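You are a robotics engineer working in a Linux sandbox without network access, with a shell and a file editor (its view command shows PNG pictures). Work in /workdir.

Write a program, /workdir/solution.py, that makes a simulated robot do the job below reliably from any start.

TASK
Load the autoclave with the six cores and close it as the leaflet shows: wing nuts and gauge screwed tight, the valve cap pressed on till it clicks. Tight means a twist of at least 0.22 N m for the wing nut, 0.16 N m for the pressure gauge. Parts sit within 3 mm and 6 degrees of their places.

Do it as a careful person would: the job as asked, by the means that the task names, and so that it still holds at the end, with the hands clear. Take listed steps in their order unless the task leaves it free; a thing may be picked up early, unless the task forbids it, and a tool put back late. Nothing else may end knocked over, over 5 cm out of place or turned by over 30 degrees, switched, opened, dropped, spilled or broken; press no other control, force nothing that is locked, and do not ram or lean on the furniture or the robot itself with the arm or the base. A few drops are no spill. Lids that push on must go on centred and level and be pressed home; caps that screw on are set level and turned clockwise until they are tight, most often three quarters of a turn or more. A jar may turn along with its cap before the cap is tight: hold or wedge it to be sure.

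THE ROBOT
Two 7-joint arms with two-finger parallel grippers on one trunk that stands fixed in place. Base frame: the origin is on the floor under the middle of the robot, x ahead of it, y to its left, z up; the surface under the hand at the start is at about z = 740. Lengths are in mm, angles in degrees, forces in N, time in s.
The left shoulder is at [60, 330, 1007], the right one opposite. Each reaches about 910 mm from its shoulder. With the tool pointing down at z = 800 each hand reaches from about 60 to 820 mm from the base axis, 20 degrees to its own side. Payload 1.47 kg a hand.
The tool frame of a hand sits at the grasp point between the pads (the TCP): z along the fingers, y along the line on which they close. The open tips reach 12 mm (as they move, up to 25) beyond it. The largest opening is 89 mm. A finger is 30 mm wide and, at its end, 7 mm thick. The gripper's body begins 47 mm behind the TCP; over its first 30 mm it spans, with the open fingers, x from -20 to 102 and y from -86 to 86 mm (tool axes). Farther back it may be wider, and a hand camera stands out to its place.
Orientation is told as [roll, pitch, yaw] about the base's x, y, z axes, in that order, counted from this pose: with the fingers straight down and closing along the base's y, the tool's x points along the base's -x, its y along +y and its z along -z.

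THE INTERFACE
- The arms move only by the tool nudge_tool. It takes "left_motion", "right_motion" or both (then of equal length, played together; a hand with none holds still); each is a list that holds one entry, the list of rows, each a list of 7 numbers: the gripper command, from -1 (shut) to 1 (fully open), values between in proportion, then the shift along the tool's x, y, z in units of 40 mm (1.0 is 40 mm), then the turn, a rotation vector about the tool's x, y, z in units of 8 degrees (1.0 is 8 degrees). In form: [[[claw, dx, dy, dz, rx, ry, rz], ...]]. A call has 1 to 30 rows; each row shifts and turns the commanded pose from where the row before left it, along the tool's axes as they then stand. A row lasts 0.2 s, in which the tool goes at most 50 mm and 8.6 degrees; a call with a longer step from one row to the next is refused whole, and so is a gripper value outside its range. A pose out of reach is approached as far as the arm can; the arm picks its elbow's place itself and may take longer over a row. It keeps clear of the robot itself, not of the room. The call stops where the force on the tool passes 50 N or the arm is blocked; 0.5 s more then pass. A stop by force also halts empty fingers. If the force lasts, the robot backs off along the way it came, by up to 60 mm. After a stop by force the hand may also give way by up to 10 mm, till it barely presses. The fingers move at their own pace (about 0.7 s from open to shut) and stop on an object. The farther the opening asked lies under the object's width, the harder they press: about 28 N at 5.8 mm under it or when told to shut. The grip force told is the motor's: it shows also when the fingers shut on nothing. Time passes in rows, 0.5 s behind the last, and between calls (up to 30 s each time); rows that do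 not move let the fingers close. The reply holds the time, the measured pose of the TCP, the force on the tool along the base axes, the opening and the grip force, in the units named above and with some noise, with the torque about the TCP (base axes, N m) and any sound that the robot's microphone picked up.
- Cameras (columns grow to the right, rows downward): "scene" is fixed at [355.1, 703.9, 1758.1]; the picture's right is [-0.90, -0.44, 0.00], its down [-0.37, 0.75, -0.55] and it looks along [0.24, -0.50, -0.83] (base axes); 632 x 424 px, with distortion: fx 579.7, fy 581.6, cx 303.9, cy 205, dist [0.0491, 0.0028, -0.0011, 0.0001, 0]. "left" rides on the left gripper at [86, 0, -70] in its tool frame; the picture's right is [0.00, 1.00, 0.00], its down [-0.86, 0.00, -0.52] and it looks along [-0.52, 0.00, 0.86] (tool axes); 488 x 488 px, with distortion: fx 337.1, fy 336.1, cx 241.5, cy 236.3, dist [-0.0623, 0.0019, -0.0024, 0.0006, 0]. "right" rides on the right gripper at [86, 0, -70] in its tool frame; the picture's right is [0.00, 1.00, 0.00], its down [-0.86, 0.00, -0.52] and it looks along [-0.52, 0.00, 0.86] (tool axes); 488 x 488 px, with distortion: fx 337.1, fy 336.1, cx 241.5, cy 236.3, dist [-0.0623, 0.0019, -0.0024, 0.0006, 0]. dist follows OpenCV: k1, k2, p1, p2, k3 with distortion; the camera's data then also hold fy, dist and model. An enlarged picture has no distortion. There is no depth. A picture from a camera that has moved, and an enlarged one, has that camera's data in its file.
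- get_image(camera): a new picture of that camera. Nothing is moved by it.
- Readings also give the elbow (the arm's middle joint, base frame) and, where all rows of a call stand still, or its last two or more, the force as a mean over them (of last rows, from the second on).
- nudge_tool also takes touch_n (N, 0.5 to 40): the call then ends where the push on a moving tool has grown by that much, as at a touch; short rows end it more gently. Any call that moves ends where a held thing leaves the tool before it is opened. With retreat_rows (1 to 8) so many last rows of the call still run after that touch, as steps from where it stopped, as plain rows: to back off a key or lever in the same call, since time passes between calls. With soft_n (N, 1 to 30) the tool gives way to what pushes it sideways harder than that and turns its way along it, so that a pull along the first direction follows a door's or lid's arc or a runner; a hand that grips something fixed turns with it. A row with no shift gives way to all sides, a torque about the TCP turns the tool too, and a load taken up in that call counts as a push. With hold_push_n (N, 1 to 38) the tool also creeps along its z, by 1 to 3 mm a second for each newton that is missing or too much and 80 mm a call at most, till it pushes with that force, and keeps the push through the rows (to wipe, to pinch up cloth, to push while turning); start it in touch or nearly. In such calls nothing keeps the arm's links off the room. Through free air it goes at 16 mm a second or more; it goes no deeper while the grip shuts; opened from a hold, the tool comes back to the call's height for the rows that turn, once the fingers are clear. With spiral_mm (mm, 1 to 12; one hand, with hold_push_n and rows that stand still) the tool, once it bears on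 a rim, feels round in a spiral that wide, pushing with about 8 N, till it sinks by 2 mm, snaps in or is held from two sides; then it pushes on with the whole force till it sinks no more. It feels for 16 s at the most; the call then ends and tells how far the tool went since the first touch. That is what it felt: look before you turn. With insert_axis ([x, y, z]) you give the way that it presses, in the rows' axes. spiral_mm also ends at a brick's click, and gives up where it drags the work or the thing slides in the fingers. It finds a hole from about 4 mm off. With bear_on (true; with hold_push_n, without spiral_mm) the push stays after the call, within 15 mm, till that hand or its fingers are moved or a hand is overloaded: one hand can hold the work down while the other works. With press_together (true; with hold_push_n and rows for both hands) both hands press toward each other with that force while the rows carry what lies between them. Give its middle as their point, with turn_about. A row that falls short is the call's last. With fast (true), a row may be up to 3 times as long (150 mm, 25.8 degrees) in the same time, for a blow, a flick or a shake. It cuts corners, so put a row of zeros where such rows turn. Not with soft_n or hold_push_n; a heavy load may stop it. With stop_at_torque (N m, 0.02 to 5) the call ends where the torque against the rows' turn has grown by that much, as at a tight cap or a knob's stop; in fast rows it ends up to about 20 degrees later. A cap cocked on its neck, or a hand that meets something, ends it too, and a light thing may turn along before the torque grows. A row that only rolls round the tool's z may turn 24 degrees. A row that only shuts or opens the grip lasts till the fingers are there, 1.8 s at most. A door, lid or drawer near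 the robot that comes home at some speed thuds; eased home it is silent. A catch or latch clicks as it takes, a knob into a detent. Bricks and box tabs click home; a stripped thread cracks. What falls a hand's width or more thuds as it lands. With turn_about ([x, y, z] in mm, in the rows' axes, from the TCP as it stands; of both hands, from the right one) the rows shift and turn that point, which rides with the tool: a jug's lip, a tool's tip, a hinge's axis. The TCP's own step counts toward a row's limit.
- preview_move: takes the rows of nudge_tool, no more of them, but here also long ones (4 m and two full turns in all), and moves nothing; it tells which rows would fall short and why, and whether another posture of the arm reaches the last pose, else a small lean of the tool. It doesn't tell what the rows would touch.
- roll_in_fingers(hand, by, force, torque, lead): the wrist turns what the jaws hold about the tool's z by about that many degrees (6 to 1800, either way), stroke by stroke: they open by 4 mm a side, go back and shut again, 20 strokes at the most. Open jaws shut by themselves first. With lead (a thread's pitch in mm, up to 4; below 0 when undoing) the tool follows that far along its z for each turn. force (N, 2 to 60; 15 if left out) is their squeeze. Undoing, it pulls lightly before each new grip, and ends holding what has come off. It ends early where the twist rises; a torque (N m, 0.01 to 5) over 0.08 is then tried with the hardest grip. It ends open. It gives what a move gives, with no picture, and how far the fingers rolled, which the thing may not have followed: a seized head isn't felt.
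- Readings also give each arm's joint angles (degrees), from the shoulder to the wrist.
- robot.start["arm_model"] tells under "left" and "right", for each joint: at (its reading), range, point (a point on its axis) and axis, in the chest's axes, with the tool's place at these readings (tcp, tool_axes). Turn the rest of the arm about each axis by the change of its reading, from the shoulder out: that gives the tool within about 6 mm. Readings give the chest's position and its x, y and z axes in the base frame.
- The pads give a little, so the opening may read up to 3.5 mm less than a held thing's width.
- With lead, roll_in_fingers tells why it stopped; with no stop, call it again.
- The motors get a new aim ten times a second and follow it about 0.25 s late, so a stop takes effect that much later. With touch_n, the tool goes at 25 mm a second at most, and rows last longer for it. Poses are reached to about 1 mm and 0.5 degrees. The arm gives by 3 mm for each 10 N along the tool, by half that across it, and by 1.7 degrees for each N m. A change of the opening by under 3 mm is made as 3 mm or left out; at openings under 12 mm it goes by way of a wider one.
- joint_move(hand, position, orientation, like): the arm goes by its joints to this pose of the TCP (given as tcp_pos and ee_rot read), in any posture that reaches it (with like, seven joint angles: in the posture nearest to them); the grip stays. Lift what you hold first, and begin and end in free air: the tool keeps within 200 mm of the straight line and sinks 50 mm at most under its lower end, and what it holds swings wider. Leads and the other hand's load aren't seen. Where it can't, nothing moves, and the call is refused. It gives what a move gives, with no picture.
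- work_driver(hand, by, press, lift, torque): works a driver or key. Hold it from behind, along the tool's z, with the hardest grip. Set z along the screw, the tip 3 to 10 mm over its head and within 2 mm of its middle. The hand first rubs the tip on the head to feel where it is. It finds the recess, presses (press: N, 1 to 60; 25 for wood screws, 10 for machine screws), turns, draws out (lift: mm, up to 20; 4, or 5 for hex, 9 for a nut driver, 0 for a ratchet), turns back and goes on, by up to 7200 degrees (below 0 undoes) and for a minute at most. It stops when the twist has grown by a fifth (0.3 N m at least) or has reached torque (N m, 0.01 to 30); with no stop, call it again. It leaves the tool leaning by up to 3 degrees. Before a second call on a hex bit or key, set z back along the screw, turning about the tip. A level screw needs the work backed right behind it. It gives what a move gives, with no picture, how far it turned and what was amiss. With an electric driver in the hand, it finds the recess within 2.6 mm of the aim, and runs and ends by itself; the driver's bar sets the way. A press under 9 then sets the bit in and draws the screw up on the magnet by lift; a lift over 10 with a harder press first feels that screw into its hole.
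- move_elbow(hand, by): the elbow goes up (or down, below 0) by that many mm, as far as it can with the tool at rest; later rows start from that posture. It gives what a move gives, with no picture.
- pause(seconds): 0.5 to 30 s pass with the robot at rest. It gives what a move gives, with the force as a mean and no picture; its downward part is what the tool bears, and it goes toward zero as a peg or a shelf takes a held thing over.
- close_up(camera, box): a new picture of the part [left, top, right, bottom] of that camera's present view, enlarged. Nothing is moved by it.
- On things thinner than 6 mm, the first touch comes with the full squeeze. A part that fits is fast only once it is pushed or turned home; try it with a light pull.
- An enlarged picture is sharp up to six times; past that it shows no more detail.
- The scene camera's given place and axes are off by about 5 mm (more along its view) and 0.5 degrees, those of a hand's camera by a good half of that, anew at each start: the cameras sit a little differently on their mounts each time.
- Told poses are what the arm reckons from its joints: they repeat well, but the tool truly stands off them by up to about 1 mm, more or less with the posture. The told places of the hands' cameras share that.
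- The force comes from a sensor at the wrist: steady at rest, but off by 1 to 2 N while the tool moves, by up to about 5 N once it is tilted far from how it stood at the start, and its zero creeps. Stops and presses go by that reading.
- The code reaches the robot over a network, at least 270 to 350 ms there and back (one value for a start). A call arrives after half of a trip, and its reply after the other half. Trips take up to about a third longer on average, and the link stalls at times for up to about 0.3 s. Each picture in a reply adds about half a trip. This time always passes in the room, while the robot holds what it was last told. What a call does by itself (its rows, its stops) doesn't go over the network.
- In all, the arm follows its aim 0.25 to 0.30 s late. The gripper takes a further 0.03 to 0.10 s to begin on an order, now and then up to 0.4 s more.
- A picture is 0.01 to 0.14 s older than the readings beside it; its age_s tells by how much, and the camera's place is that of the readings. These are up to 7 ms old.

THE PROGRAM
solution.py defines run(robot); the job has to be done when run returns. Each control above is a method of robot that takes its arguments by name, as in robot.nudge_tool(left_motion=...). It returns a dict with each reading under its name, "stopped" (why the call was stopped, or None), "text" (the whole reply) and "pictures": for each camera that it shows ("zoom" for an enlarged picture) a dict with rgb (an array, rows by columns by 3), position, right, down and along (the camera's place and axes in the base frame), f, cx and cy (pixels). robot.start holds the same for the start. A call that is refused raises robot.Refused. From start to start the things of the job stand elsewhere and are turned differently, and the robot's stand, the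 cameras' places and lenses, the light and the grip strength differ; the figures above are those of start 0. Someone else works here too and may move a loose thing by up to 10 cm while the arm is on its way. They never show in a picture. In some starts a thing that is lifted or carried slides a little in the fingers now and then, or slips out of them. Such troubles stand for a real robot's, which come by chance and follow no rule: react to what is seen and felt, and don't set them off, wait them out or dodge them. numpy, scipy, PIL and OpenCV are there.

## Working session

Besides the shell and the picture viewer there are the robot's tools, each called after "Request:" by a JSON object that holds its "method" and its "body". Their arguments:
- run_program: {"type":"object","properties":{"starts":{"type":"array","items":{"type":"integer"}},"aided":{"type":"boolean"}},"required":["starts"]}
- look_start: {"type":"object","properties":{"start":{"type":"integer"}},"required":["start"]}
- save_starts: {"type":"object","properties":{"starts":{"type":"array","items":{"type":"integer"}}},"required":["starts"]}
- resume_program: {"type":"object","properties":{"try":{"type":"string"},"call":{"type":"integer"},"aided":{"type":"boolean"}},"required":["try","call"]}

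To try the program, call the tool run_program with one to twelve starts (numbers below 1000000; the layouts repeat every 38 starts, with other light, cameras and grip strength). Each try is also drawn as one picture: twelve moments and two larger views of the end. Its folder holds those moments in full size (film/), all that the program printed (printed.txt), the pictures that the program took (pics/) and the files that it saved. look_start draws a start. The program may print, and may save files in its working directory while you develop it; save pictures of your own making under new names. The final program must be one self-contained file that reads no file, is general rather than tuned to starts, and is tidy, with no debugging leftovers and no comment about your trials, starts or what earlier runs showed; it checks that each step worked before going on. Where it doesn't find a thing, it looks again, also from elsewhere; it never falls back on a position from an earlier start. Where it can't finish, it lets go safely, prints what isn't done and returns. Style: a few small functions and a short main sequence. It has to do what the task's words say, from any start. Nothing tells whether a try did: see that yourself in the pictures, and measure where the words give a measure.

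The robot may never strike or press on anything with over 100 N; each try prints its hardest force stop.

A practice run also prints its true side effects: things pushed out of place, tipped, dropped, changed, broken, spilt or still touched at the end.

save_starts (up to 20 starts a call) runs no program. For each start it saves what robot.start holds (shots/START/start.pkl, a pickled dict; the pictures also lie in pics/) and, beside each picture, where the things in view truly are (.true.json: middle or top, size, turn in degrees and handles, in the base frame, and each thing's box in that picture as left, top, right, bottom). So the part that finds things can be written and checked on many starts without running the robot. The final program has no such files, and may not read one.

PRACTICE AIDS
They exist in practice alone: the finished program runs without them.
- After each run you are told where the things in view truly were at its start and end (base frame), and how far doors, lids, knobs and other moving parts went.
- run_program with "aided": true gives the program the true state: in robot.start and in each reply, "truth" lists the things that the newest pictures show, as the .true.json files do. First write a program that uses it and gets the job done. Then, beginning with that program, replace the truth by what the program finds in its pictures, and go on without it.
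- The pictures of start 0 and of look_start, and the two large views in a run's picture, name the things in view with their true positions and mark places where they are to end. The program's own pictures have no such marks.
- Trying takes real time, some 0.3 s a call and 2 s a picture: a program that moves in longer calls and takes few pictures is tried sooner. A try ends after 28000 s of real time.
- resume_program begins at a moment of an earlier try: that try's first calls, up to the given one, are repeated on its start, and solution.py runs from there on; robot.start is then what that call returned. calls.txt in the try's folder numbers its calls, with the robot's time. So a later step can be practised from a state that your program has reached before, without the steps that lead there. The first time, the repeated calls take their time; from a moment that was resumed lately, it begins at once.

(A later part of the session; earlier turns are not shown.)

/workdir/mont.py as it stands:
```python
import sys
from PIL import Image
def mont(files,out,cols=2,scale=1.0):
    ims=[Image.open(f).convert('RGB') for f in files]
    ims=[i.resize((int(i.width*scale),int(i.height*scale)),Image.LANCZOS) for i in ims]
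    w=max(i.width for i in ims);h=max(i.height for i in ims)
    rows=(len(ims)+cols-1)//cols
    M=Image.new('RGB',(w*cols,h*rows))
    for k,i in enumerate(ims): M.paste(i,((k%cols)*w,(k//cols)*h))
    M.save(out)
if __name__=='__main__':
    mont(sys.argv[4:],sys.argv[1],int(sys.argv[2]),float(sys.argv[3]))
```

View /workdir/v/a.png

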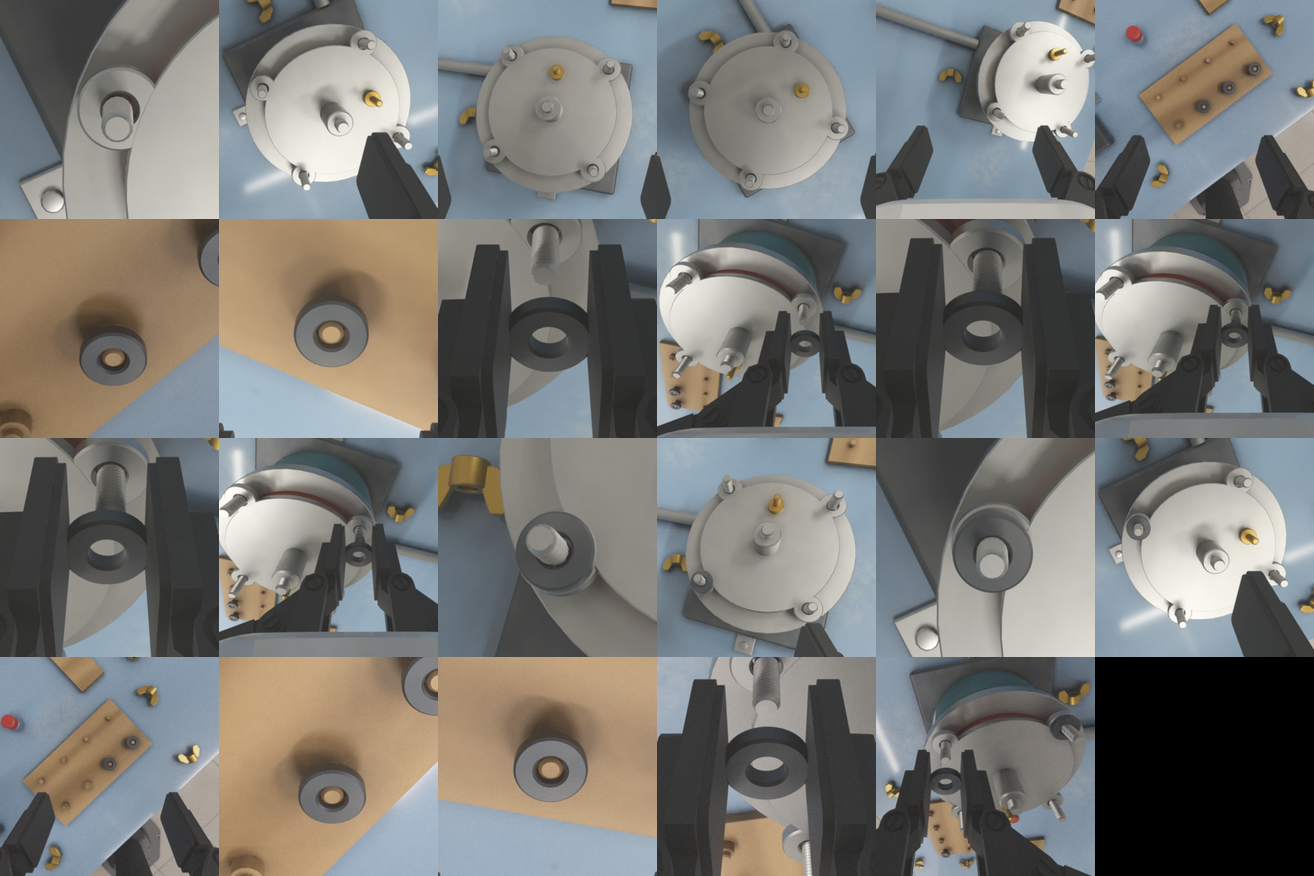

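```bash
cd /workdir; fs=$(ls runs/067_start295/pics/*.png | sort -V | awk -F'[/_]' '$(NF-1)>=585 && $(NF-1)<=633'); echo $fs | tr ' ' '\n' | xargs -n1 basename | tr '\n' ' '; python3 mont.py v/a.png 6 0.45 $fs; sed -n 545,600p runs/067_start295/calls.txt | tr '\n' ';'
```

```text
587_zoom.png 597_zoom.png 598_zoom.png 602_zoom.png 603_zoom.png 607_zoom.png 608_zoom.png 628_zoom.png 629_zoom.png 632_zoom.png 633_zoom.png 545 1145.7 s close_up;546 1146.9 s close_up;547 1149.3 s nudge_tool;548 1150.4 s nudge_tool;549 1150.9 s close_up;550 1152.3 s close_up;551 1153.8 s nudge_tool;552 1155.0 s nudge_tool;553 1158.0 s nudge_tool;554 1159.8 s nudge_tool;555 1161.2 s nudge_tool;556 1162.5 s nudge_tool;557 1164.0 s nudge_tool;558 1165.5 s nudge_tool;559 1167.0 s nudge_tool;560 1168.4 s nudge_tool;561 1169.8 s nudge_tool;562 1171.1 s nudge_tool;563 1172.5 s nudge_tool;564 1174.0 s nudge_tool;565 1176.2 s nudge_tool;566 1178.1 s nudge_tool;567 1180.4 s move_elbow;568 1185.8 s nudge_tool;569 1187.0 s nudge_tool;570 1187.5 s close_up;571 1188.1 s close_up;572 1193.2 s nudge_tool;573 1194.3 s nudge_tool;574 1194.8 s close_up;575 1195.4 s close_up;576 1200.3 s nudge_tool;577 1201.5 s nudge_tool;578 1201.9 s close_up;579 1206.3 s nudge_tool;580 1207.5 s nudge_tool;581 1207.9 s close_up;582 1213.6 s nudge_tool;583 1214.8 s nudge_tool;584 1215.2 s close_up;585 1217.4 s nudge_tool;586 1220.1 s joint_move;587 1224.6 s nudge_tool;588 1225.8 s nudge_tool;589 1226.3 s close_up;590 1228.2 s move_elbow;591 1231.4 s nudge_tool;592 1232.6 s nudge_tool;593 1232.9 s close_up;594 1236.6 s nudge_tool;595 1239.0 s joint_move;596 1246.0 s nudge_tool;597 1247.2 s nudge_tool;598 1247.6 s close_up;599 1249.1 s nudge_tool;600 1252.9 s nudge_tool;
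```

View /workdir/v/a.png

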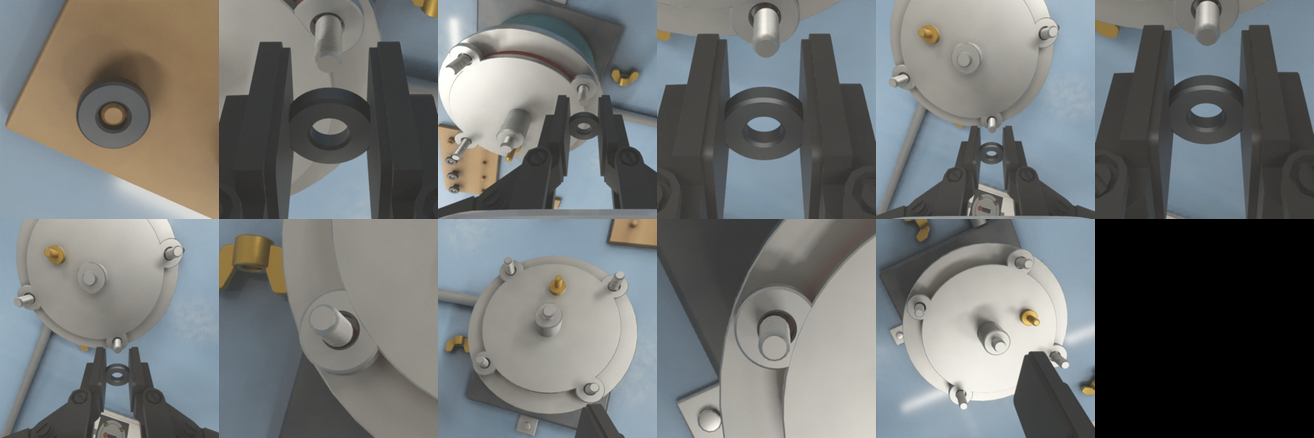

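```bash
cd /workdir; P=runs/067_start295/pics; python3 mont.py v/a.png 3 0.9 $P/597_zoom.png $P/602_zoom.png $P/607_zoom.png $P/598_zoom.png $P/603_zoom.png $P/608_zoom.png; for n in 587 597 602 607 666 673 680; do cat $P/${n}_zoom.json; echo; done; sed -n 515,570p runs/067_start295/calls.txt | tr '\n' ';'
```

```text
{"position": [547.8, -139.8, 921.0], "right": [0.4648, -0.8854, -0.0028], "down": [-0.758, -0.3996, 0.5157], "along": [-0.4576, -0.2376, -0.8568], "f": 1485.0, "cx": 248.6, "cy": 369.4, "age_s": 0.05}
{"position": [619.7, 141.7, 980.8], "right": [0.9567, 0.2913, 0.0042], "down": [0.2477, -0.8211, 0.5142], "along": [0.1532, -0.4909, -0.8577], "f": 1159.5, "cx": 261.6, "cy": 0.9, "age_s": 0.025}
{"position": [581.3, 21.6, 991.3], "right": [-0.4758, 0.8796, -0.0003], "down": [0.8025, 0.4342, 0.4092], "along": [0.36, 0.1944, -0.9124], "f": 1101.3, "cx": 252.4, "cy": -12.4, "age_s": 0.034}
{"position": [584.8, 24.1, 994.4], "right": [-0.4751, 0.8799, -0.0011], "down": [0.8141, 0.44, 0.379], "along": [0.3339, 0.1792, -0.9255], "f": 1038.9, "cx": 261.6, "cy": -26.9, "age_s": 0.036}
{"position": [621.0, 145.4, 979.8], "right": [0.9575, 0.288, -0.0072], "down": [0.25, -0.818, 0.518], "along": [0.1433, -0.4978, -0.8554], "f": 1190.1, "cx": 262.1, "cy": -37.9, "age_s": 0.034}
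{"position": [618.2, 146.1, 965.3], "right": [0.9551, 0.296, -0.0136], "down": [0.2591, -0.8121, 0.5228], "along": [0.1437, -0.5028, -0.8524], "f": 1189.4, "cx": 253.1, "cy": -52.0, "age_s": 0.032}
{"position": [618.4, 144.5, 966.8], "right": [0.9551, 0.2961, -0.0073], "down": [0.2569, -0.8159, 0.518], "along": [0.1473, -0.4966, -0.8554], "f": 1189.4, "cx": 253.1, "cy": -52.0, "age_s": 0.052}
515 1074.7 s close_up;516 1079.4 s nudge_tool;517 1080.5 s nudge_tool;518 1080.9 s close_up;519 1081.5 s close_up;520 1092.6 s nudge_tool;521 1093.7 s nudge_tool;522 1094.1 s close_up;523 1097.7 s nudge_tool;524 1098.8 s nudge_tool;525 1099.3 s close_up;526 1103.1 s nudge_tool;527 1105.5 s joint_move;528 1112.0 s nudge_tool;529 1114.0 s nudge_tool;530 1114.4 s close_up;531 1115.9 s nudge_tool;532 1117.2 s nudge_tool;533 1120.8 s nudge_tool;534 1122.9 s nudge_tool;535 1124.0 s nudge_tool;536 1125.4 s nudge_tool;537 1127.1 s nudge_tool;538 1131.0 s nudge_tool;539 1132.2 s nudge_tool;540 1132.6 s close_up;541 1133.8 s close_up;542 1141.4 s nudge_tool;543 1144.0 s nudge_tool;544 1145.3 s nudge_tool;545 1145.7 s close_up;546 1146.9 s close_up;547 1149.3 s nudge_tool;548 1150.4 s nudge_tool;549 1150.9 s close_up;550 1152.3 s close_up;551 1153.8 s nudge_tool;552 1155.0 s nudge_tool;553 1158.0 s nudge_tool;554 1159.8 s nudge_tool;555 1161.2 s nudge_tool;556 1162.5 s nudge_tool;557 1164.0 s nudge_tool;558 1165.5 s nudge_tool;559 1167.0 s nudge_tool;560 1168.4 s nudge_tool;561 1169.8 s nudge_tool;562 1171.1 s nudge_tool;563 1172.5 s nudge_tool;564 1174.0 s nudge_tool;565 1176.2 s nudge_tool;566 1178.1 s nudge_tool;567 1180.4 s move_elbow;568 1185.8 s nudge_tool;569 1187.0 s nudge_tool;570 1187.5 s close_up;
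```

View /workdir/v/a.png

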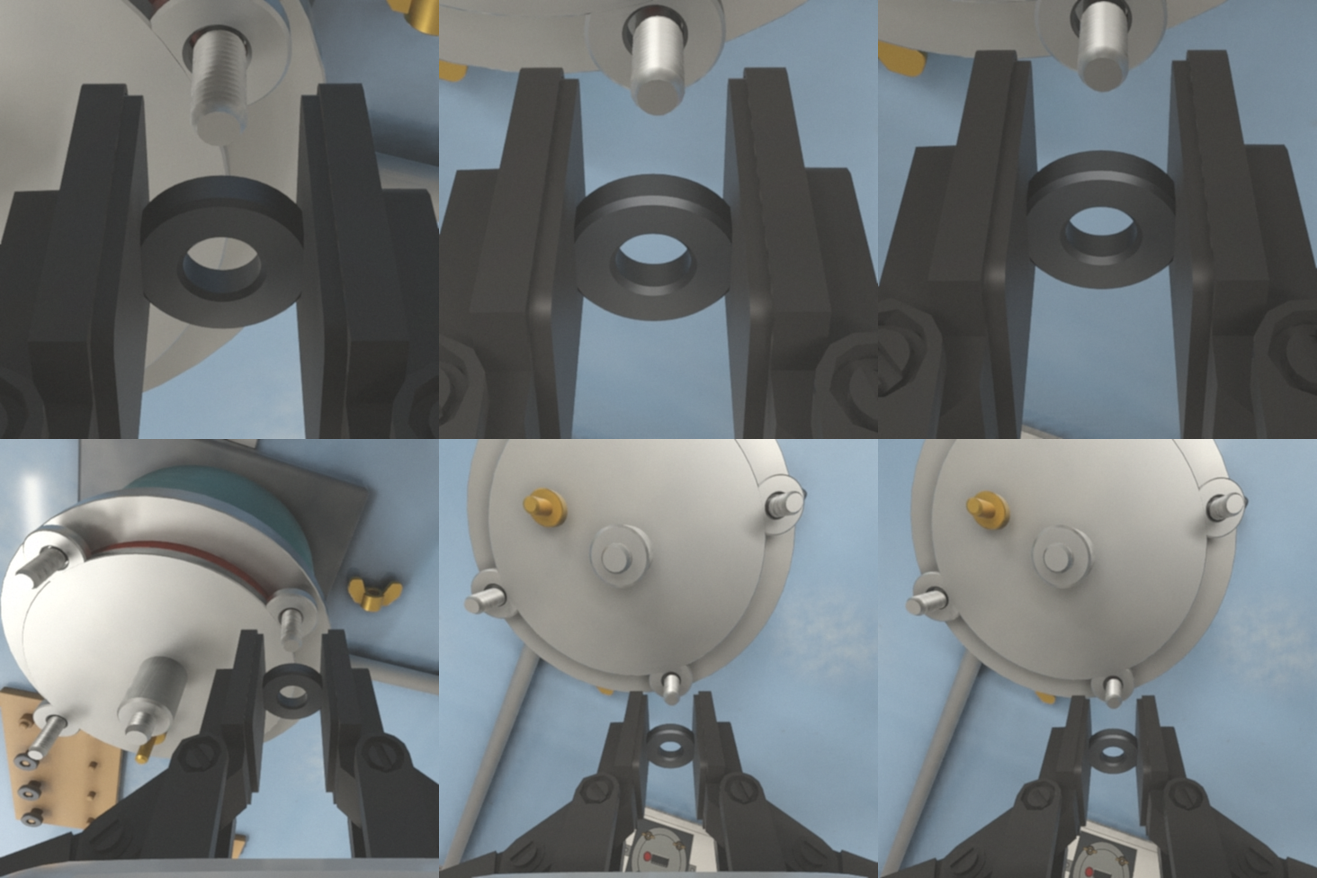

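```bash
cd /workdir; sed -n 420,640p solution.py
```

```text
def match(view, kind, point, reach):
    """Resting poses of a kind within reach of the point, each with how well it suits the colours, the best first."""
    cell, size = 1 + (reach > 150 or kind.shape.radius > 50), kind.shape.radius
    half, eye = int((1.2 * size + 12) / cell), view.camera[:3, 3]
    span, middle = half + reach // cell, np.append(point[:2], TABLE + kind.level)
    seen = {colour: view.plan(colour, middle - [span * cell, span * cell, 0], (2 * span + 1,) * 2, cell)
            for colour in set(kind.colours)}
    found = []
    for rest in kind.rests[::3 if reach > 150 and len(kind.rests) > 12 else 1]:
        frame = pose(np.append(point[:2] - apply(rest, kind.shape.middle)[:2], TABLE)) @ rest
        layers = sorted(zip([apply(frame, solid) for solid in kind.shape.solids], kind.colours),
                        key=lambda layer: layer[0][:, 2].max())
        stencil = np.full((2 * half + 1,) * 2, BARE, np.uint8)
        for corners, colour in layers + [(apply(frame, hole), BARE) for hole in kind.holes]:
            fill(stencil, (eye + (corners - eye) * (middle[2] - eye[2]) / (corners[:, 2:] - eye[2]) - middle) / cell + half,
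                 colour)
        score = weights = 0
        for colour, image in seen.items():
            inside = (stencil == colour).astype(np.float32)
            if inside.sum() * cell ** 2 > 40:
                band = cv2.dilate(inside, disc(6 / cell)) - inside
                weight = inside.sum() ** 0.5
                score = score + weight * cv2.matchTemplate(image, inside / inside.sum() - band / band.sum(), cv2.TM_CCORR)
                weights += weight
        score /= weights
        for peak in np.argwhere((score > 0.3) & (score == cv2.dilate(score, disc(14 / cell)))):
            found.append((score[tuple(peak)], pose([*(peak * cell - reach // cell * cell), 0]) @ frame))
    return sorted(found, key=lambda entry: -entry[0])


def trace(views, kind, spots):
    """Resting poses of a kind on these spots, those first whose outline meets the most edges. Colours play no part."""
    found, shifts = [], spots - spots.mean(0)
    for rest in kind.rests:
        frame, shares = pose(spots.mean(0) - apply(rest, kind.shape.middle) * [1, 1, 0]) @ rest, 0
        for view in views:
            points, normals = kind.shape.outline(view, frame)
            seen = [nearest_edges(view.rgb, view.project(point + shifts), np.tile(normal, (len(spots), 1)),
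                                  1.5 * view.scale(point))[1]
                    for point, normal in zip(apply(frame, points), normals)]
            shares = shares + np.mean(seen, axis=0)
        found += [(shares[index], pose(shifts[index]) @ frame) for index in np.argsort(-shares)[:6]]
    return [frame for _, frame in sorted(found, key=lambda entry: -entry[0])]


# ---------------------------------------------------------------- the parts; each stands on z = 0 as it is to be fitted

STUDS = [polar(66, 45 + 90 * k) for k in range(4)]
RINGS = [polar(28.1, 120 * k) for k in range(3)]
VALVE, FLOOR = polar(36, 0), pose(-80 * UP)
WING = [(6.5, 2.2), (12, 2.8), (18.9, 12), (18.9, 18.8), (17.3, 21.5), (12, 21.9), (10.4, 20.3), (6.5, 12)]
ROUND = range(0, 360, 15)


def fingers(width):
    half, tip = width / 2, tip_reach(width)
    solids = [block((-15, 15), (half, half + 7), (tip - 41, tip)),
              block((-8.5, 8.5), (half, half + 13.5), (tip - 41, tip - 9.5)),
              np.vstack([block((-14, 14), (half, half + 24), [tip - 41]), block((-14, 14), (0, half + 52), [tip - 70])])]
    return Shape(solids + [solid * [1, -1, 1] for solid in solids])


def ring_lines(z, places=RINGS):
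    return [circle(radius, z + rise, at) for at in places for radius, rise in ((15, 3.2), (15.8, 3.9), (16.6, 3.9), (17.4, 3.2))]


def standing(period=1, step=15):
    return [spin(yaw) for yaw in range(0, period, step)]


def lying(height, period=360, step=15, tip=(90, 0, 0)):
    return [spin(yaw) @ pose([0, 0, height], turn(tip)) for yaw in range(0, period, step)]


class Grip:
    """Ways to hold a part such that the jaws close on a line of it, as tool poses in the part's axes.

    The least share of the line has to be between the pads. A shallow grip is taken with the finger tips on the bench,
    and serves only to set the part down another way.
    """

    def __init__(self, line, width, yaws, tilts, shifts, depths, axes=np.eye(3), least=0.35, shallow=False):
        self.line, self.width, self.least, self.shallow = np.linspace(*np.array(line, float), 25), width, least, shallow
        self.tools = np.array([pose(self.line[12], axes @ pointing(yaw, tilt)) @ pose([shift, 0, depth - tip_reach(width)])
                               for yaw, tilt, shift, depth in product(yaws, tilts, shifts, depths)])

    def bite(self, tools):
        """The share of the line that lies well between the pads."""
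        local = (self.line - tools[:, None, :3, 3]) @ tools[:, :3, :3]
        inside = (np.abs(local[..., 0]) < 13) & (local[..., 2] < tip_reach(self.width) - 1)
        return inside.mean(1)


class Kind:
    """A sort of part: its shape and colours, how it may lie about, and how it may be held.

    The hand may have to let it go as much as drop over its seat; a touch less than slack over the seat means that it is in.
    Proof is the share of its outline that has to be seen there.
    """

    def __init__(self, name, shape, colours, level, rests, turns, grips, holes=(), drop=2.5, slack=3, proof=0.5):
        self.name, self.shape, self.colours, self.level, self.rests = name, shape, colours, level, rests
        self.turns, self.round = np.array([spin(yaw) for yaw in turns]), turns is ROUND
        self.grips, self.holes, self.drop, self.slack, self.proof = grips, holes, drop, slack, proof


def axis(top, bottom, at=(0, 0)):
    return [(*at, top), (*at, bottom)]


POT = Shape([lathe((78, -12), (78, -0.5), (77.5, 0), count=96)]
            + [lathe((3.8, 0), (3.8, 32.2), (2.9, 33.4), at=at, count=16) for at in STUDS],
            [circle(77.75, -0.2, count=96), circle(48.2, 3, count=96)] + [circle(2.9, 33.4, at, 16) for at in STUDS])
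WALL = Shape([np.vstack([polar(radius, [15 * k, 15 * k + 15], z) for radius in radii for z in (-100, top)])
              for k in range(24) for radii, top in (((48.4, 51), 3), ((51, 78), 0))] + POT.solids[1:])
FOOT = Shape([block((-85, 85), (-85, 85), (-100, -84)), block((-10, 16), (-110, 110), (-100, -91)),
              block((85, 500), (-59, -43), (-100, -82)), lathe((49, -100), (49, -80))])

RING = Shape([lathe((17.4, 0), (17.4, 3.2))], ring_lines(0, [(0, 0)]))

FLANGE = Kind("pot", Shape(POT.solids[:1]), [GREY], 100, [pose([0, 0, 100])], [0], [])
LEANS = (-20, -10, 0, 10, 20, 30)
ASKEW = tuple(side * tilt for side in (-1, 1) for tilt in (32, 45, 55, 70, 90, 110, 125, 140))
CARRIER = Kind("carrier", Shape([lathe((46.6, 0), (46.6, 4), count=72), lathe((7, 4), (7, 33.6), (6.5, 34.1), count=24),
                                 lathe((4, 34), (4, 76.6), (2.5, 78.1), count=16)],
                                ring_lines(4) + [circle(2.5, 78.1, count=16)]),
               [GREY] * 3, 4, standing(120), (0, 120, 240), [Grip(axis(76, 50), 8, range(0, 120, 15), LEANS, [0], [10])],
               slack=9)
SHELF = Kind("shelf", Shape([lathe((46.6, 0), (46.6, 3), count=72), lathe((7.5, 3), (7.5, 27.2), (7, 28), count=24)],
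                            ring_lines(3) + [circle(4.7, 28, count=24)]),
             [BRASS] * 2, 3, standing(120), (0, 120, 240), [Grip(axis(28, 12), 15, range(0, 120, 15), LEANS, [0], [6])],
             slack=9)
CORE = Kind("core", Shape([lathe((13, 0), (14.1, 1.1), (14.1, 22.9), (13, 24))], [circle(13.05, 24), circle(14.1, 22.9)]),
            [GREY], 14, standing() + lying(14, 180, 18), ROUND,
            [Grip(axis(23.5, 11), 28, [0], (-16, -10, 0, 10, 16, 25), (-11, -6, 0, 6, 11), (0.5, 8)),
             Grip(axis(23.5, 16.5), 28, [0], (-10, -5, 0, 5, 10), (-11.5, -6, 6, 11.5), [0.5]),
             Grip(axis(23, 1), 28, [0], ASKEW, [0], [6]),
             Grip([(0, 13, 12), (0, -13, 12)], 24, (0, 180), (-20, 0, 20), (-11, 0, 11), [0], turn([90, 0, 0]), least=0.27)],
            drop=15.5, slack=1.8)
CORE.turns = np.vstack([CORE.turns, pose(24 * UP, turn([180, 0, 0])) @ CORE.turns])
SEAL = Kind("seal", Shape([lathe((58, 0), (59, 1), (59, 7), (58, 8), count=96)], [circle(52.3, 8, count=96)]),
            [RED], 5, standing(), ROUND, [Grip(axis(8, 0, (0, 54.3)), 9, (0, 180), (-8, 0, 8), [0], [2.5]),
                                          Grip(axis(8, 0, (0, 54.3)), 9, (0, 180), (25, 40, 55), [11], [4], shallow=True)],
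            holes=[circle(52, 5)], drop=6, slack=6)
LID = Kind("lid", Shape([lathe((60.4, 0), (60.4, 6), count=96), lathe((11, 6), (11, 32), count=24),
                         lathe((5, 32), (5, 39), (3.8, 41), count=16), lathe((7, 6), (7, 11), at=VALVE, count=16),
                         lathe((3, 11), (3, 26), at=VALVE, count=12)]
                        + [lathe((11.5, 0), (11.5, 6), at=at, count=24) for at in STUDS],
                        [circle(4.8, 6, at, 24) for at in STUDS]),
           [GREY] * 3 + [BRASS] * 2 + [GREY] * 4, 6, standing(360, 10), [0],
           [Grip(axis(32, 12), 22, ROUND, LEANS, [0], [7])], slack=8)
WASHER = Kind("washer", Shape([lathe((9.9, 0), (10.6, 0.7), (10.6, 4.3), (9.9, 5))],
                              [circle(4.45, 4.3, count=24), circle(5.15, 5, count=24), circle(9.9, 5), circle(10.6, 4.3)]),
              [GREY], 18, [pose([0, 0, 15]), np.eye(4)], ROUND,
              [Grip(axis(5, -4), 21, [0], (-10, 0, 10, 20), (-6, 0, 6), [5], least=0.23)],
              holes=[circle(4.3, 5)], drop=12, slack=12, proof=0.39)
NUT = Kind("wing nut", Shape([lathe((7.4, 0), (8, 0.6), (8, 11.4), (7.4, 12), count=32)]
                             + [np.array([(side * x, y, z) for x, z in WING for y in (-2, 2)]) for side in (-1, 1)]),
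           [BRASS] * 3, 9, lying(8) + standing(180) + lying(12.7, tip=(120, 0, 0)) + lying(21.9, 180, tip=(180, 0, 0)), (0, 180),
           [Grip(axis(18.8, 12), 37.8, [90], (-15, 0, 15, -153, 153) + ASKEW, (-11, -7, 0, 7, 11), (4, 9)),
            Grip([(-12, 0, 11), (12, 0, 11)], 22, (0, 180), range(-30, 31, 10), [0], [6], turn([90, 0, 0]), least=0.9)]
           + [Grip(axis(18.8, 12), 37.5, (90, 270), tilts, (-shift, shift), [6], turn([0, 0, roll]) @ turn([90, 0, 0]),
                   least=0.8, shallow=True) for roll in (-8.5, 8.5) for tilts, shift in (((-6, 0, 6), 4), ([0], 9))],
           holes=[circle(4, 12)], drop=1.5, slack=3.5, proof=0.46)
GAUGE = Kind("gauge", Shape([lathe((10, 0), (10.5, 0.5), (10.5, 12.5), (5, 15), count=32), lathe((4.5, 15), (4.5, 22), count=16),
                             apply(pose([0, 0, 46], turn([90, 0, 0])), lathe((23.5, -11), (25, -9.5), (25, 9.5), (23.5, 11)))]),
             [BRASS, BRASS, GREY], 16, lying(11) + lying(10, tip=(0, 71, 0)) + standing(180), (0, 180),
             [Grip([(0, -9.5, 46), (0, 9.5, 46)], 50, [90], (-20, 0, 20) + ASKEW, (-6, 0, 6), [10], turn([0, roll, 0]))
              for roll in (0, -18, 18, -36, 36)]
             + [Grip(axis(52, 40), 22, [0], (-71, -50, -35, 35, 50, 71), [0], [12], least=0.9)], drop=0.5, slack=2.3)
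CAP = Kind("valve cap", Shape([lathe((11, 0), (11, 14)), lathe((11, 14), (11, 24), (9, 26))], [circle(9, 26)]),
           [GREY, RED], 20, standing() + lying(11, 360, 30) + lying(26, 360, 120, (180, 0, 0)), ROUND,
           [Grip(axis(24, 8), 22, [0], (-30, -20, -10, 0, 10, 20, 30, 45), (-7, 0, 7), (0, 5)),
            Grip(axis(24, 2), 22, [0], ASKEW, [0], [6])], slack=4)
ANY_TURN = np.array(standing(360, 7))


# ---------------------------------------------------------------- the bench, and keeping clear of what is on it

CORNER, CELLS = np.array([150, -750, TABLE]), (950, 1500)
BOARD, CLUTTER, SKY = TABLE + 8, TABLE + 26, TABLE + 78
SMALL = 45  # a part of less than this radius can fall into the pot


def lattice(xs, ys, zs):
    return block(*[np.linspace(*span, int(abs(span[1] - span[0]) / 7) + 2) if np.ndim(span) else [span]
                   for span in (xs, ys, zs)])


def hand_points(*widths):
    """Points on the outside of the hand at these openings, in the tool's axes."""
    parts = [lattice((-22, 22), (0, 52), -47), lattice((22, 102), (0, 24), -55), lattice((-57, -22), (0, 38), -75)]
    for width in widths:
        half, tip = width / 2, tip_reach(width)
        parts += [lattice((-15, 15), (half, half + 7), (tip - 40, tip)), lattice((-8.5, 8.5), half + 13.5, (tip - 40, tip - 9.5))]
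        for back in np.arange(40, 70, 3):
            wide = 12.5 if back < 51 else 6.5
            parts.append(lattice((-wide, wide), half + np.interp(back, [40, 49, 56.5, 65, 70], [14, 25, 33.5, 50, 55]),
                                 tip - back))
    return np.vstack(parts + [part * [1, -1, 1] for part in parts] + [lathe(*[(48, z) for z in range(-290, -89, 20)], count=16)])


def heights(things):
    """A map of how high these things stand, a cell to the mm."""
    image = np.full(CELLS, TABLE, np.float32)
    for solid in sorted((apply(frame, solid) for shape, frame in things for solid in shape.solids), key=lambda s: s[:, 2].max()):
        fill(image, solid - CORNER, solid[:, 2].max())
    return image


def under(image, points):
    """What a map holds below each point."""
    cells = np.clip(np.round(points[..., :2] - CORNER[:2]).astype(int), 0, np.array(CELLS) - 1)
    return image[cells[..., 0], cells[..., 1]]


def gaps(relief, frames, points):
    """For each pose, how far the points could still sink."""
    frames = np.reshape(frames, (-1, 4, 4))
```

```bash
cd /workdir; cat off.py | head -60; sed -n 640,900p solution.py
```

```text
"""offline: bench from a pickle"""
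import os,sys,time,pickle,core
from core import *
np.set_printoptions(precision=2,suppress=True,linewidth=200)
def desc(T): return f"[{T[0,3]:.0f} {T[1,3]:.0f} {T[2,3]:.0f} sl{slant(T):.0f}@{heading(T[:3,2]):.0f} hx{heading(T[:3,0]):.0f}]"
core.log=print;core.desc=desc;core.show=lambda *a:0
class Rb: start=pickle.load(open('/workdir/shots/0/start.pkl','rb'));Refused=Exception
def load(path):
    bench=Bench(Rb);D=pickle.load(open(path,'rb'));bench.pot=D['pot'];bench.fitted=[({k.name:k for k in KINDS}[n].shape,f) for n,f in D['fitted']]
    bench.ground=D['ground'].astype(np.float32);bench.bulky=D['bulky'];bench.top=D.get('top',bench.top);bench.roof=D.get('roof',bench.roof).astype(np.float32);bench.working=[a for a in bench.arms if a.name==D['working']][0]
    for a,x in zip(bench.arms,D['arms']): a.mount,a.tint,a.opening,a.aim=x;a.pose=a.aim
    return bench
def picture(relief,path='v/a.png',marks=()):
    im=cv2.applyColorMap(np.uint8(np.clip((relief-TABLE)*2.2,0,255)),cv2.COLORMAP_JET)
    for m in marks: cv2.circle(im,(int(m[1]-CORNER[1]),int(m[0]-CORNER[0])),5,(255,255,255),-1)
    cv2.imwrite(path,cv2.resize(im[::-1,::-1],None,fx=.6,fy=.6))
    frames = np.reshape(frames, (-1, 4, 4))
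    placed = points @ frames[:, :3, :3].transpose(0, 2, 1) + frames[:, None, :3, 3]
    return (placed[..., 2] - under(relief, placed)).min(1)


class Bench:
    """What is known of the bench: the pot, what is fitted to it, and where other things lie."""

    def __init__(self, robot):
        self.robot, self.arms = robot, [Arm(robot, "left"), Arm(robot, "right")]
        self.pot, self.fitted, self.working = None, [], self.arms[1]
        self.dice, self.doubt, self.relays, self.near = np.random.default_rng(0), 0, 0, None
        self.forget()

    def forget(self):
        self.views, self.spent, self.ground = [], [], np.full(CELLS, CLUTTER, np.float32)
        self.roof, self.bulky, self.top = np.full(CELLS, SKY, np.float32), np.zeros(CELLS, bool), np.ones(CELLS, bool)

    def things(self):
        if self.pot is None:
            return []
        return [(WALL, self.pot), (FOOT, self.pot)] + [(shape, self.pot @ frame) for shape, frame in self.fitted]

    def tray(self):
        """The large part that was fitted last: its shape and its pose in the pot's axes."""
        return [entry for entry in self.fitted if entry[0].radius > SMALL][-1]

    def off_tray(self, point):
        """The way in plan from the middle of that part to a point."""
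        return (point - apply(self.pot, self.tray()[1][:3, 3]))[:2]

    def note(self, view):
        """Marks what a view shows to be bare bench or board, and the bench's edges. Large patches left are leaflet or wall.

        The roof is how high things can stand at most, since the bench was seen through the air over them.
        """
        for level in (60, 45, 30):
            through = sum(view.plan(colour, CORNER + level * UP, CELLS) for colour in (BARE, WOOD)) > 0.6
            self.roof[through & (self.roof > TABLE + level)] = TABLE + level
        self.ground[(view.plan(WOOD, CORNER, CELLS) > 0.6) & (self.ground > BOARD)] = BOARD
        self.ground[view.plan(BARE, CORNER, CELLS) > 0.6] = TABLE
        rows, columns = (np.flatnonzero(share >= 0.4 * share.max()) for share in map((self.ground <= BOARD).mean, (1, 0)))
        self.top[:] = False
        self.top[rows[0]:, columns[0]:columns[-1]] = True
        covered = np.uint8((self.ground > BOARD) & (heights(self.things()) == TABLE))
        covered = cv2.morphologyEx(covered, cv2.MORPH_CLOSE, np.ones((9, 9)))
        dense = cv2.blur(np.float32(covered), (260, 100)) > 0.88
        self.bulky = (cv2.dilate(np.uint8(dense), np.ones((100, 260))) & covered) > 0

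    def renew(self, view, point):
        """Marks anew what a view shows round a point, since things may have come to lie there."""
        around = heights([(Shape([lathe((120, 0), (120, 1))]), pose([*point[:2], TABLE]))]) > TABLE
        self.ground[around & (sum(view.plan(colour, CORNER, CELLS) for colour in (GREY, BRASS, RED)) > 0.6)] = CLUTTER

    def cleared(self, shape, frame):
        """The map without this part."""
        own = (cv2.dilate(heights([(shape, frame)]), disc(5)) > TABLE) & (self.ground > BOARD)
        return np.where(own, np.float32(TABLE if apply(frame, shape.corners)[:, 2].min() < TABLE + 5 else BOARD), self.ground)

    def relief(self, margin, floor=TABLE, without=None):
        """How high things stand, grown sideways by a margin. The leaflet and the wall rise steeply behind the pot."""
        ground = np.where(self.top.any(1, keepdims=True), self.cleared(*without) if without else self.ground, np.float32(TABLE))
        ground = cv2.morphologyEx(ground, cv2.MORPH_OPEN, disc(2))
        behind = int(self.pot[0, 3] + 150 - CORNER[0])
        ground[behind:] = np.maximum(ground[behind:], TABLE + 1.5 * np.cumsum((self.bulky & (ground > BOARD))[behind:], axis=0))
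        return np.maximum(floor, cv2.dilate(np.maximum(ground, heights(self.things())), disc(margin)))

    def lowest_way(self):
        """What a load has to pass over; it is carried low so that it can't fall far."""
        taken = (self.ground > BOARD) & self.top.any(1, keepdims=True)
        return self.relief(14, cv2.dilate(np.where(taken, self.roof, np.float32(TABLE + 30)), disc(14)))

    def room(self, without):
        """A map of how far it is to the nearest thing or edge."""
        return cv2.distanceTransform(np.uint8((self.relief(1, without=without) == TABLE) & self.top), cv2.DIST_L2, 5)

    def within(self, point):
        """Whether a point is over the bench, off the load and not too far off for the arms."""
        clear = not self.fitted or np.linalg.norm(self.off_tray(point)) > SMALL
        return clear and under(self.top, point) and np.linalg.norm((point - self.nearest(point).shoulder)[:2]) < 920

    def nearest(self, point):
        return min(self.arms, key=lambda arm: np.linalg.norm(arm.shoulder - point))

    def use(self, arm):
        """Parks the other arm, if it was at work."""
        other, self.working = self.working, arm
        if other is not arm:
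            other.park()


def steadied(path):
    """A path for a load: low, not swinging back toward the bench's edge and, for a nearly upright hand, not tilting."""
    least = path[[0, -1], :3, 3].min(0)
    path[:, 0, 3], path[1:-1, 2, 3] = np.maximum(path[:, 0, 3], least[0]), least[2]
    if path[[0, -1], 2, 2].max() < -0.89:
        ups = np.linspace(path[0, 2, :3], path[-1, 2, :3], len(path))
        path[:, :3, :3] = path[:, :3, :3] @ turn(np.degrees(np.cross(ups, path[:, 2, :3])))
    return path


def glide(bench, arm, goal, load=np.zeros((0, 3))):
    """Takes the hand, with the points of its load, over everything to the goal or to just above it."""
    bench.use(arm)
    relief = bench.lowest_way() if len(load) else bench.relief(14, SKY)
    points = np.vstack([hand_points(*np.linspace(0, max(arm.opening, arm.width), 3)), load])
    last = arm.drawn_in([raised(goal, max(0, 12 - gaps(relief, goal, points)[0]))])
    for prepare, bend in ((arm.unwind, 42), (arm.unwind, 60), (arm.park, 60)):
        if bend > 42 or len(arm.arc(last[0])) > 4:
            prepare()
        path = steadied(arm.arc(goal)) if len(load) else arm.arc(goal)
        for _ in range(2):
            level = path[:, 2, 3] + np.maximum(0, 12 - gaps(relief, path, points))
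            level = np.maximum.reduce([level, np.append(level[1:], 0), np.append(0, level[:-1])])
            path[:, 2, 3] = np.minimum(np.maximum.accumulate(level), np.maximum.accumulate(level[::-1])[::-1])
            path = arm.drawn_in(path, bend)
        if not arm.move(*path, *last, step=45, twist=8.4):
            return
        if arm.stopped:
            break
    raise Trouble("the hand's move was cut short")


# ---------------------------------------------------------------- looking

def middle(kind, frame):
    return apply(frame, kind.shape.middle)


def choose_view(bench, arm, point, distance, wrists, tilt, leans=(0, 12, -12, 25, -25, 38)):
    """The first viewpoint, by lean and wrist angle, that the arm reaches and from which nothing hides the point."""
    frames = np.array([viewpoint(arm, point, distance + extra, wrist, tilt, lean)
                       for extra in (0, 50) for lean in leans for wrist in wrists])
    merit = np.minimum(arm.solve(frames)[1], 3) - 0.01 * np.arange(len(frames))
    if bench.pot is not None:
        merit += np.minimum(0, gaps(bench.relief(14, SKY), frames, hand_points(89)) - 12) / 3
        eyes, around = (frames @ CAMERA)[:, :3, 3], circle(12, 4, count=12) + point
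        for shape, frame in bench.things():
            merit -= [20 * shape.hides(apply(inverse(frame), eye), apply(inverse(frame), around), 0).mean() for eye in eyes]
    return frames[merit.argmax()]


def watch(bench, arm, point, distance, radius=None, wrists=(180, 130, 230, 85, 275), tilt=31, **options):
    """Takes the open hand to a viewpoint and returns the view; with the usual tilt it looks straight down."""
    arm.opening = 89
    glide(bench, arm, choose_view(bench, arm, point, distance, wrists, tilt, **options))
    arm.move(rest=1)
    return snap(arm, point, radius, bench.things())


def look_from_afar(bench, arm, frame, point=None, radius=None):
    """The view from a pose high over the bench, in a list that is empty if the arm can't go there."""
    bench.use(arm)
    if not arm.travel(frame):
        return []
    arm.grip(89)
    return [snap(arm, point, radius, bench.things())]


def survey(bench, wander=0):
    """Looks down on the whole bench anew, from places that lie up to so far off the usual ones."""
    views = []
    for arm in bench.arms:
        for x, y in ((400, 430), (640, 450), (800, 200), (600, 130), (410, 130)):
            point = np.array([x, y * arm.side, TABLE]) + polar(wander, bench.dice.uniform(0, 360))
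            views += look_from_afar(bench, arm, choose_view(bench, arm, point, 380, (180, 130, 230), 31))
    bench.forget()
    bench.views = views
    for view in views:
        bench.note(view)


def find_pot(bench):
    """Finds the pot, and fits each camera's mount by looking at it from all round."""
    for attempt in range(3):
        survey(bench, 50 * attempt)
        matches = sorted([(score, frame, view) for view in bench.views
                          for score, frame in match(view, FLANGE, view.camera[:3, 3], 200)], key=lambda entry: -entry[0])
        fits = [fit([view], POT, frame, (10, 10, 0.1, 0.1, 0.1, 5), 15) for _, frame, view in matches[:10]]
        pot, share = max(fits, key=lambda entry: entry[1], default=(None, 0))
        if share > 0.5:
            break
    else:
        raise Lost("the pot is not to be seen")
    for arm in bench.arms[::-1]:
        views = []
        for distance, wrist, tilt in ((250, 70, 19), (230, 120, 0), (220, 180, 40),
                                      (300, 180, 12), (230, 240, 0), (250, 290, 19)):
            frame = choose_view(bench, arm, pot[:3, 3], distance, [wrist], tilt)
            views += look_from_afar(bench, arm, frame, pot[:3, 3], 120)
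        pot, share = fit(views, POT, pot, (5, 5, 0.01, 0.05, 0.05, 5), 8, arm=arm)
    bench.pot = pot


def guesses(bench, kind, count):
    """Where the survey shows something like this kind of part, the likeliest first; then where it shows anything."""
    matches = [(score, middle(kind, frame)) for view in bench.views
               for score, frame in match(view, kind, view.camera[:3, 3], 290)]
    matches.sort(key=lambda entry: 0.4 * under(bench.bulky, entry[1]) - entry[0])
    taken = heights(bench.things())
    loose = cv2.morphologyEx(np.uint8((bench.ground > BOARD) & ~bench.bulky & (taken == TABLE)), cv2.MORPH_OPEN, disc(2))
    patches = [CORNER + [row, column, 0] for column, row in cv2.connectedComponentsWithStats(loose)[3][1:]]
    patches.sort(key=lambda point: np.linalg.norm(point - bench.pot[:3, 3]))
    points, known = [], [point for owner, point in bench.spent if owner in (kind, None)]
    for limit, candidates in ((count, [point for _, point in matches]), (2 * count, patches)):
        for point in candidates:
            new = all(np.linalg.norm((point - other)[:2]) > 25 + kind.shape.radius / 2 for other in known + points)
            if new and len(points) < limit and bench.within(point) and under(taken, point) < TABLE + 40:
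                points.append(point)
    return points


def best_fit(views, kind, frames, enough, least=0):
    """The best fit from these resting poses, unless a clearly better one has the part tipped or propped up."""
    def level(starts):
        return max((fit(views, kind.shape, start, (3, 3, 3, 0.3, 0.3, 12), 5) for start in starts), key=lambda entry: entry[1])

    frame, share = level(frames)
    if not kind.round:
        frame, share = level([nudged(frame, [0, 0, 0, 0, 0, by], kind.shape.middle) for by in (0, -4, 4, -8, 8)])
    if share <= enough:
        changes = [np.zeros(6), *(15 * np.eye(6)[3:5]), *(-15 * np.eye(6)[3:5]), 8 * np.eye(6)[2]]
        fits = [fit(views, kind.shape, nudged(start, change, kind.shape.middle), (3, 3, 4, 12, 12, 12), 5)
                for start in frames[:2] + [frame] for change in changes]
        frame, share = max([(frame, share)] + [entry for entry in fits if entry[1] > max(share + 0.08, least)],
                           key=lambda entry: entry[1])
    return valve_side(views, frame) if kind is LID else frame, share


def valve_side(views, lid):
    """The lid's pose turned by quarters to where its valve is seen; the rest of it looks the same four ways."""
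    valve = Shape(LID.shape.solids[3:5])
    return max(lid @ np.array(standing(360, 90)), key=lambda frame: fit(views, valve, frame, [0.3] * 6, 1.5)[1])


def inspect(bench, kind, point):
    """Looks closely for a part round the point; returns its pose, or None."""
    def merit(entry):
        spot = middle(kind, entry[1])
        off = np.linalg.norm((spot - point)[:2])
        return entry[0] + 0.2 * (off < 22) - off / 400 - 0.3 * under(bench.bulky, spot)

    for _ in range(2):
        arm = bench.nearest(point)
        above = watch(bench, arm, np.append(point[:2], TABLE), 240)
        if bench.doubt:
            bench.renew(above, point)
        bench.note(above)
        matches = [entry for entry in match(above, kind, point, 130) if bench.within(middle(kind, entry[1]))]
        if not matches:
            return None
        score, frame = max(matches, key=merit)
        point, before = middle(kind, frame), point
        if np.linalg.norm((point - before)[:2]) < 50:
            break
    frames = [frame for rating, frame in matches if rating > score - 0.2 and np.linalg.norm(middle(kind, frame) - point) < 20]
    views = [above, watch(bench, arm, point, 170 + kind.shape.radius, kind.shape.radius + 25, (120, 240, 180, 80, 280), -4)]
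    bench.note(views[1])
    frame, share = best_fit(views, kind, frames[:10], 0.8)
    return frame if share > max(0.45, 1.15 - score) else None
```

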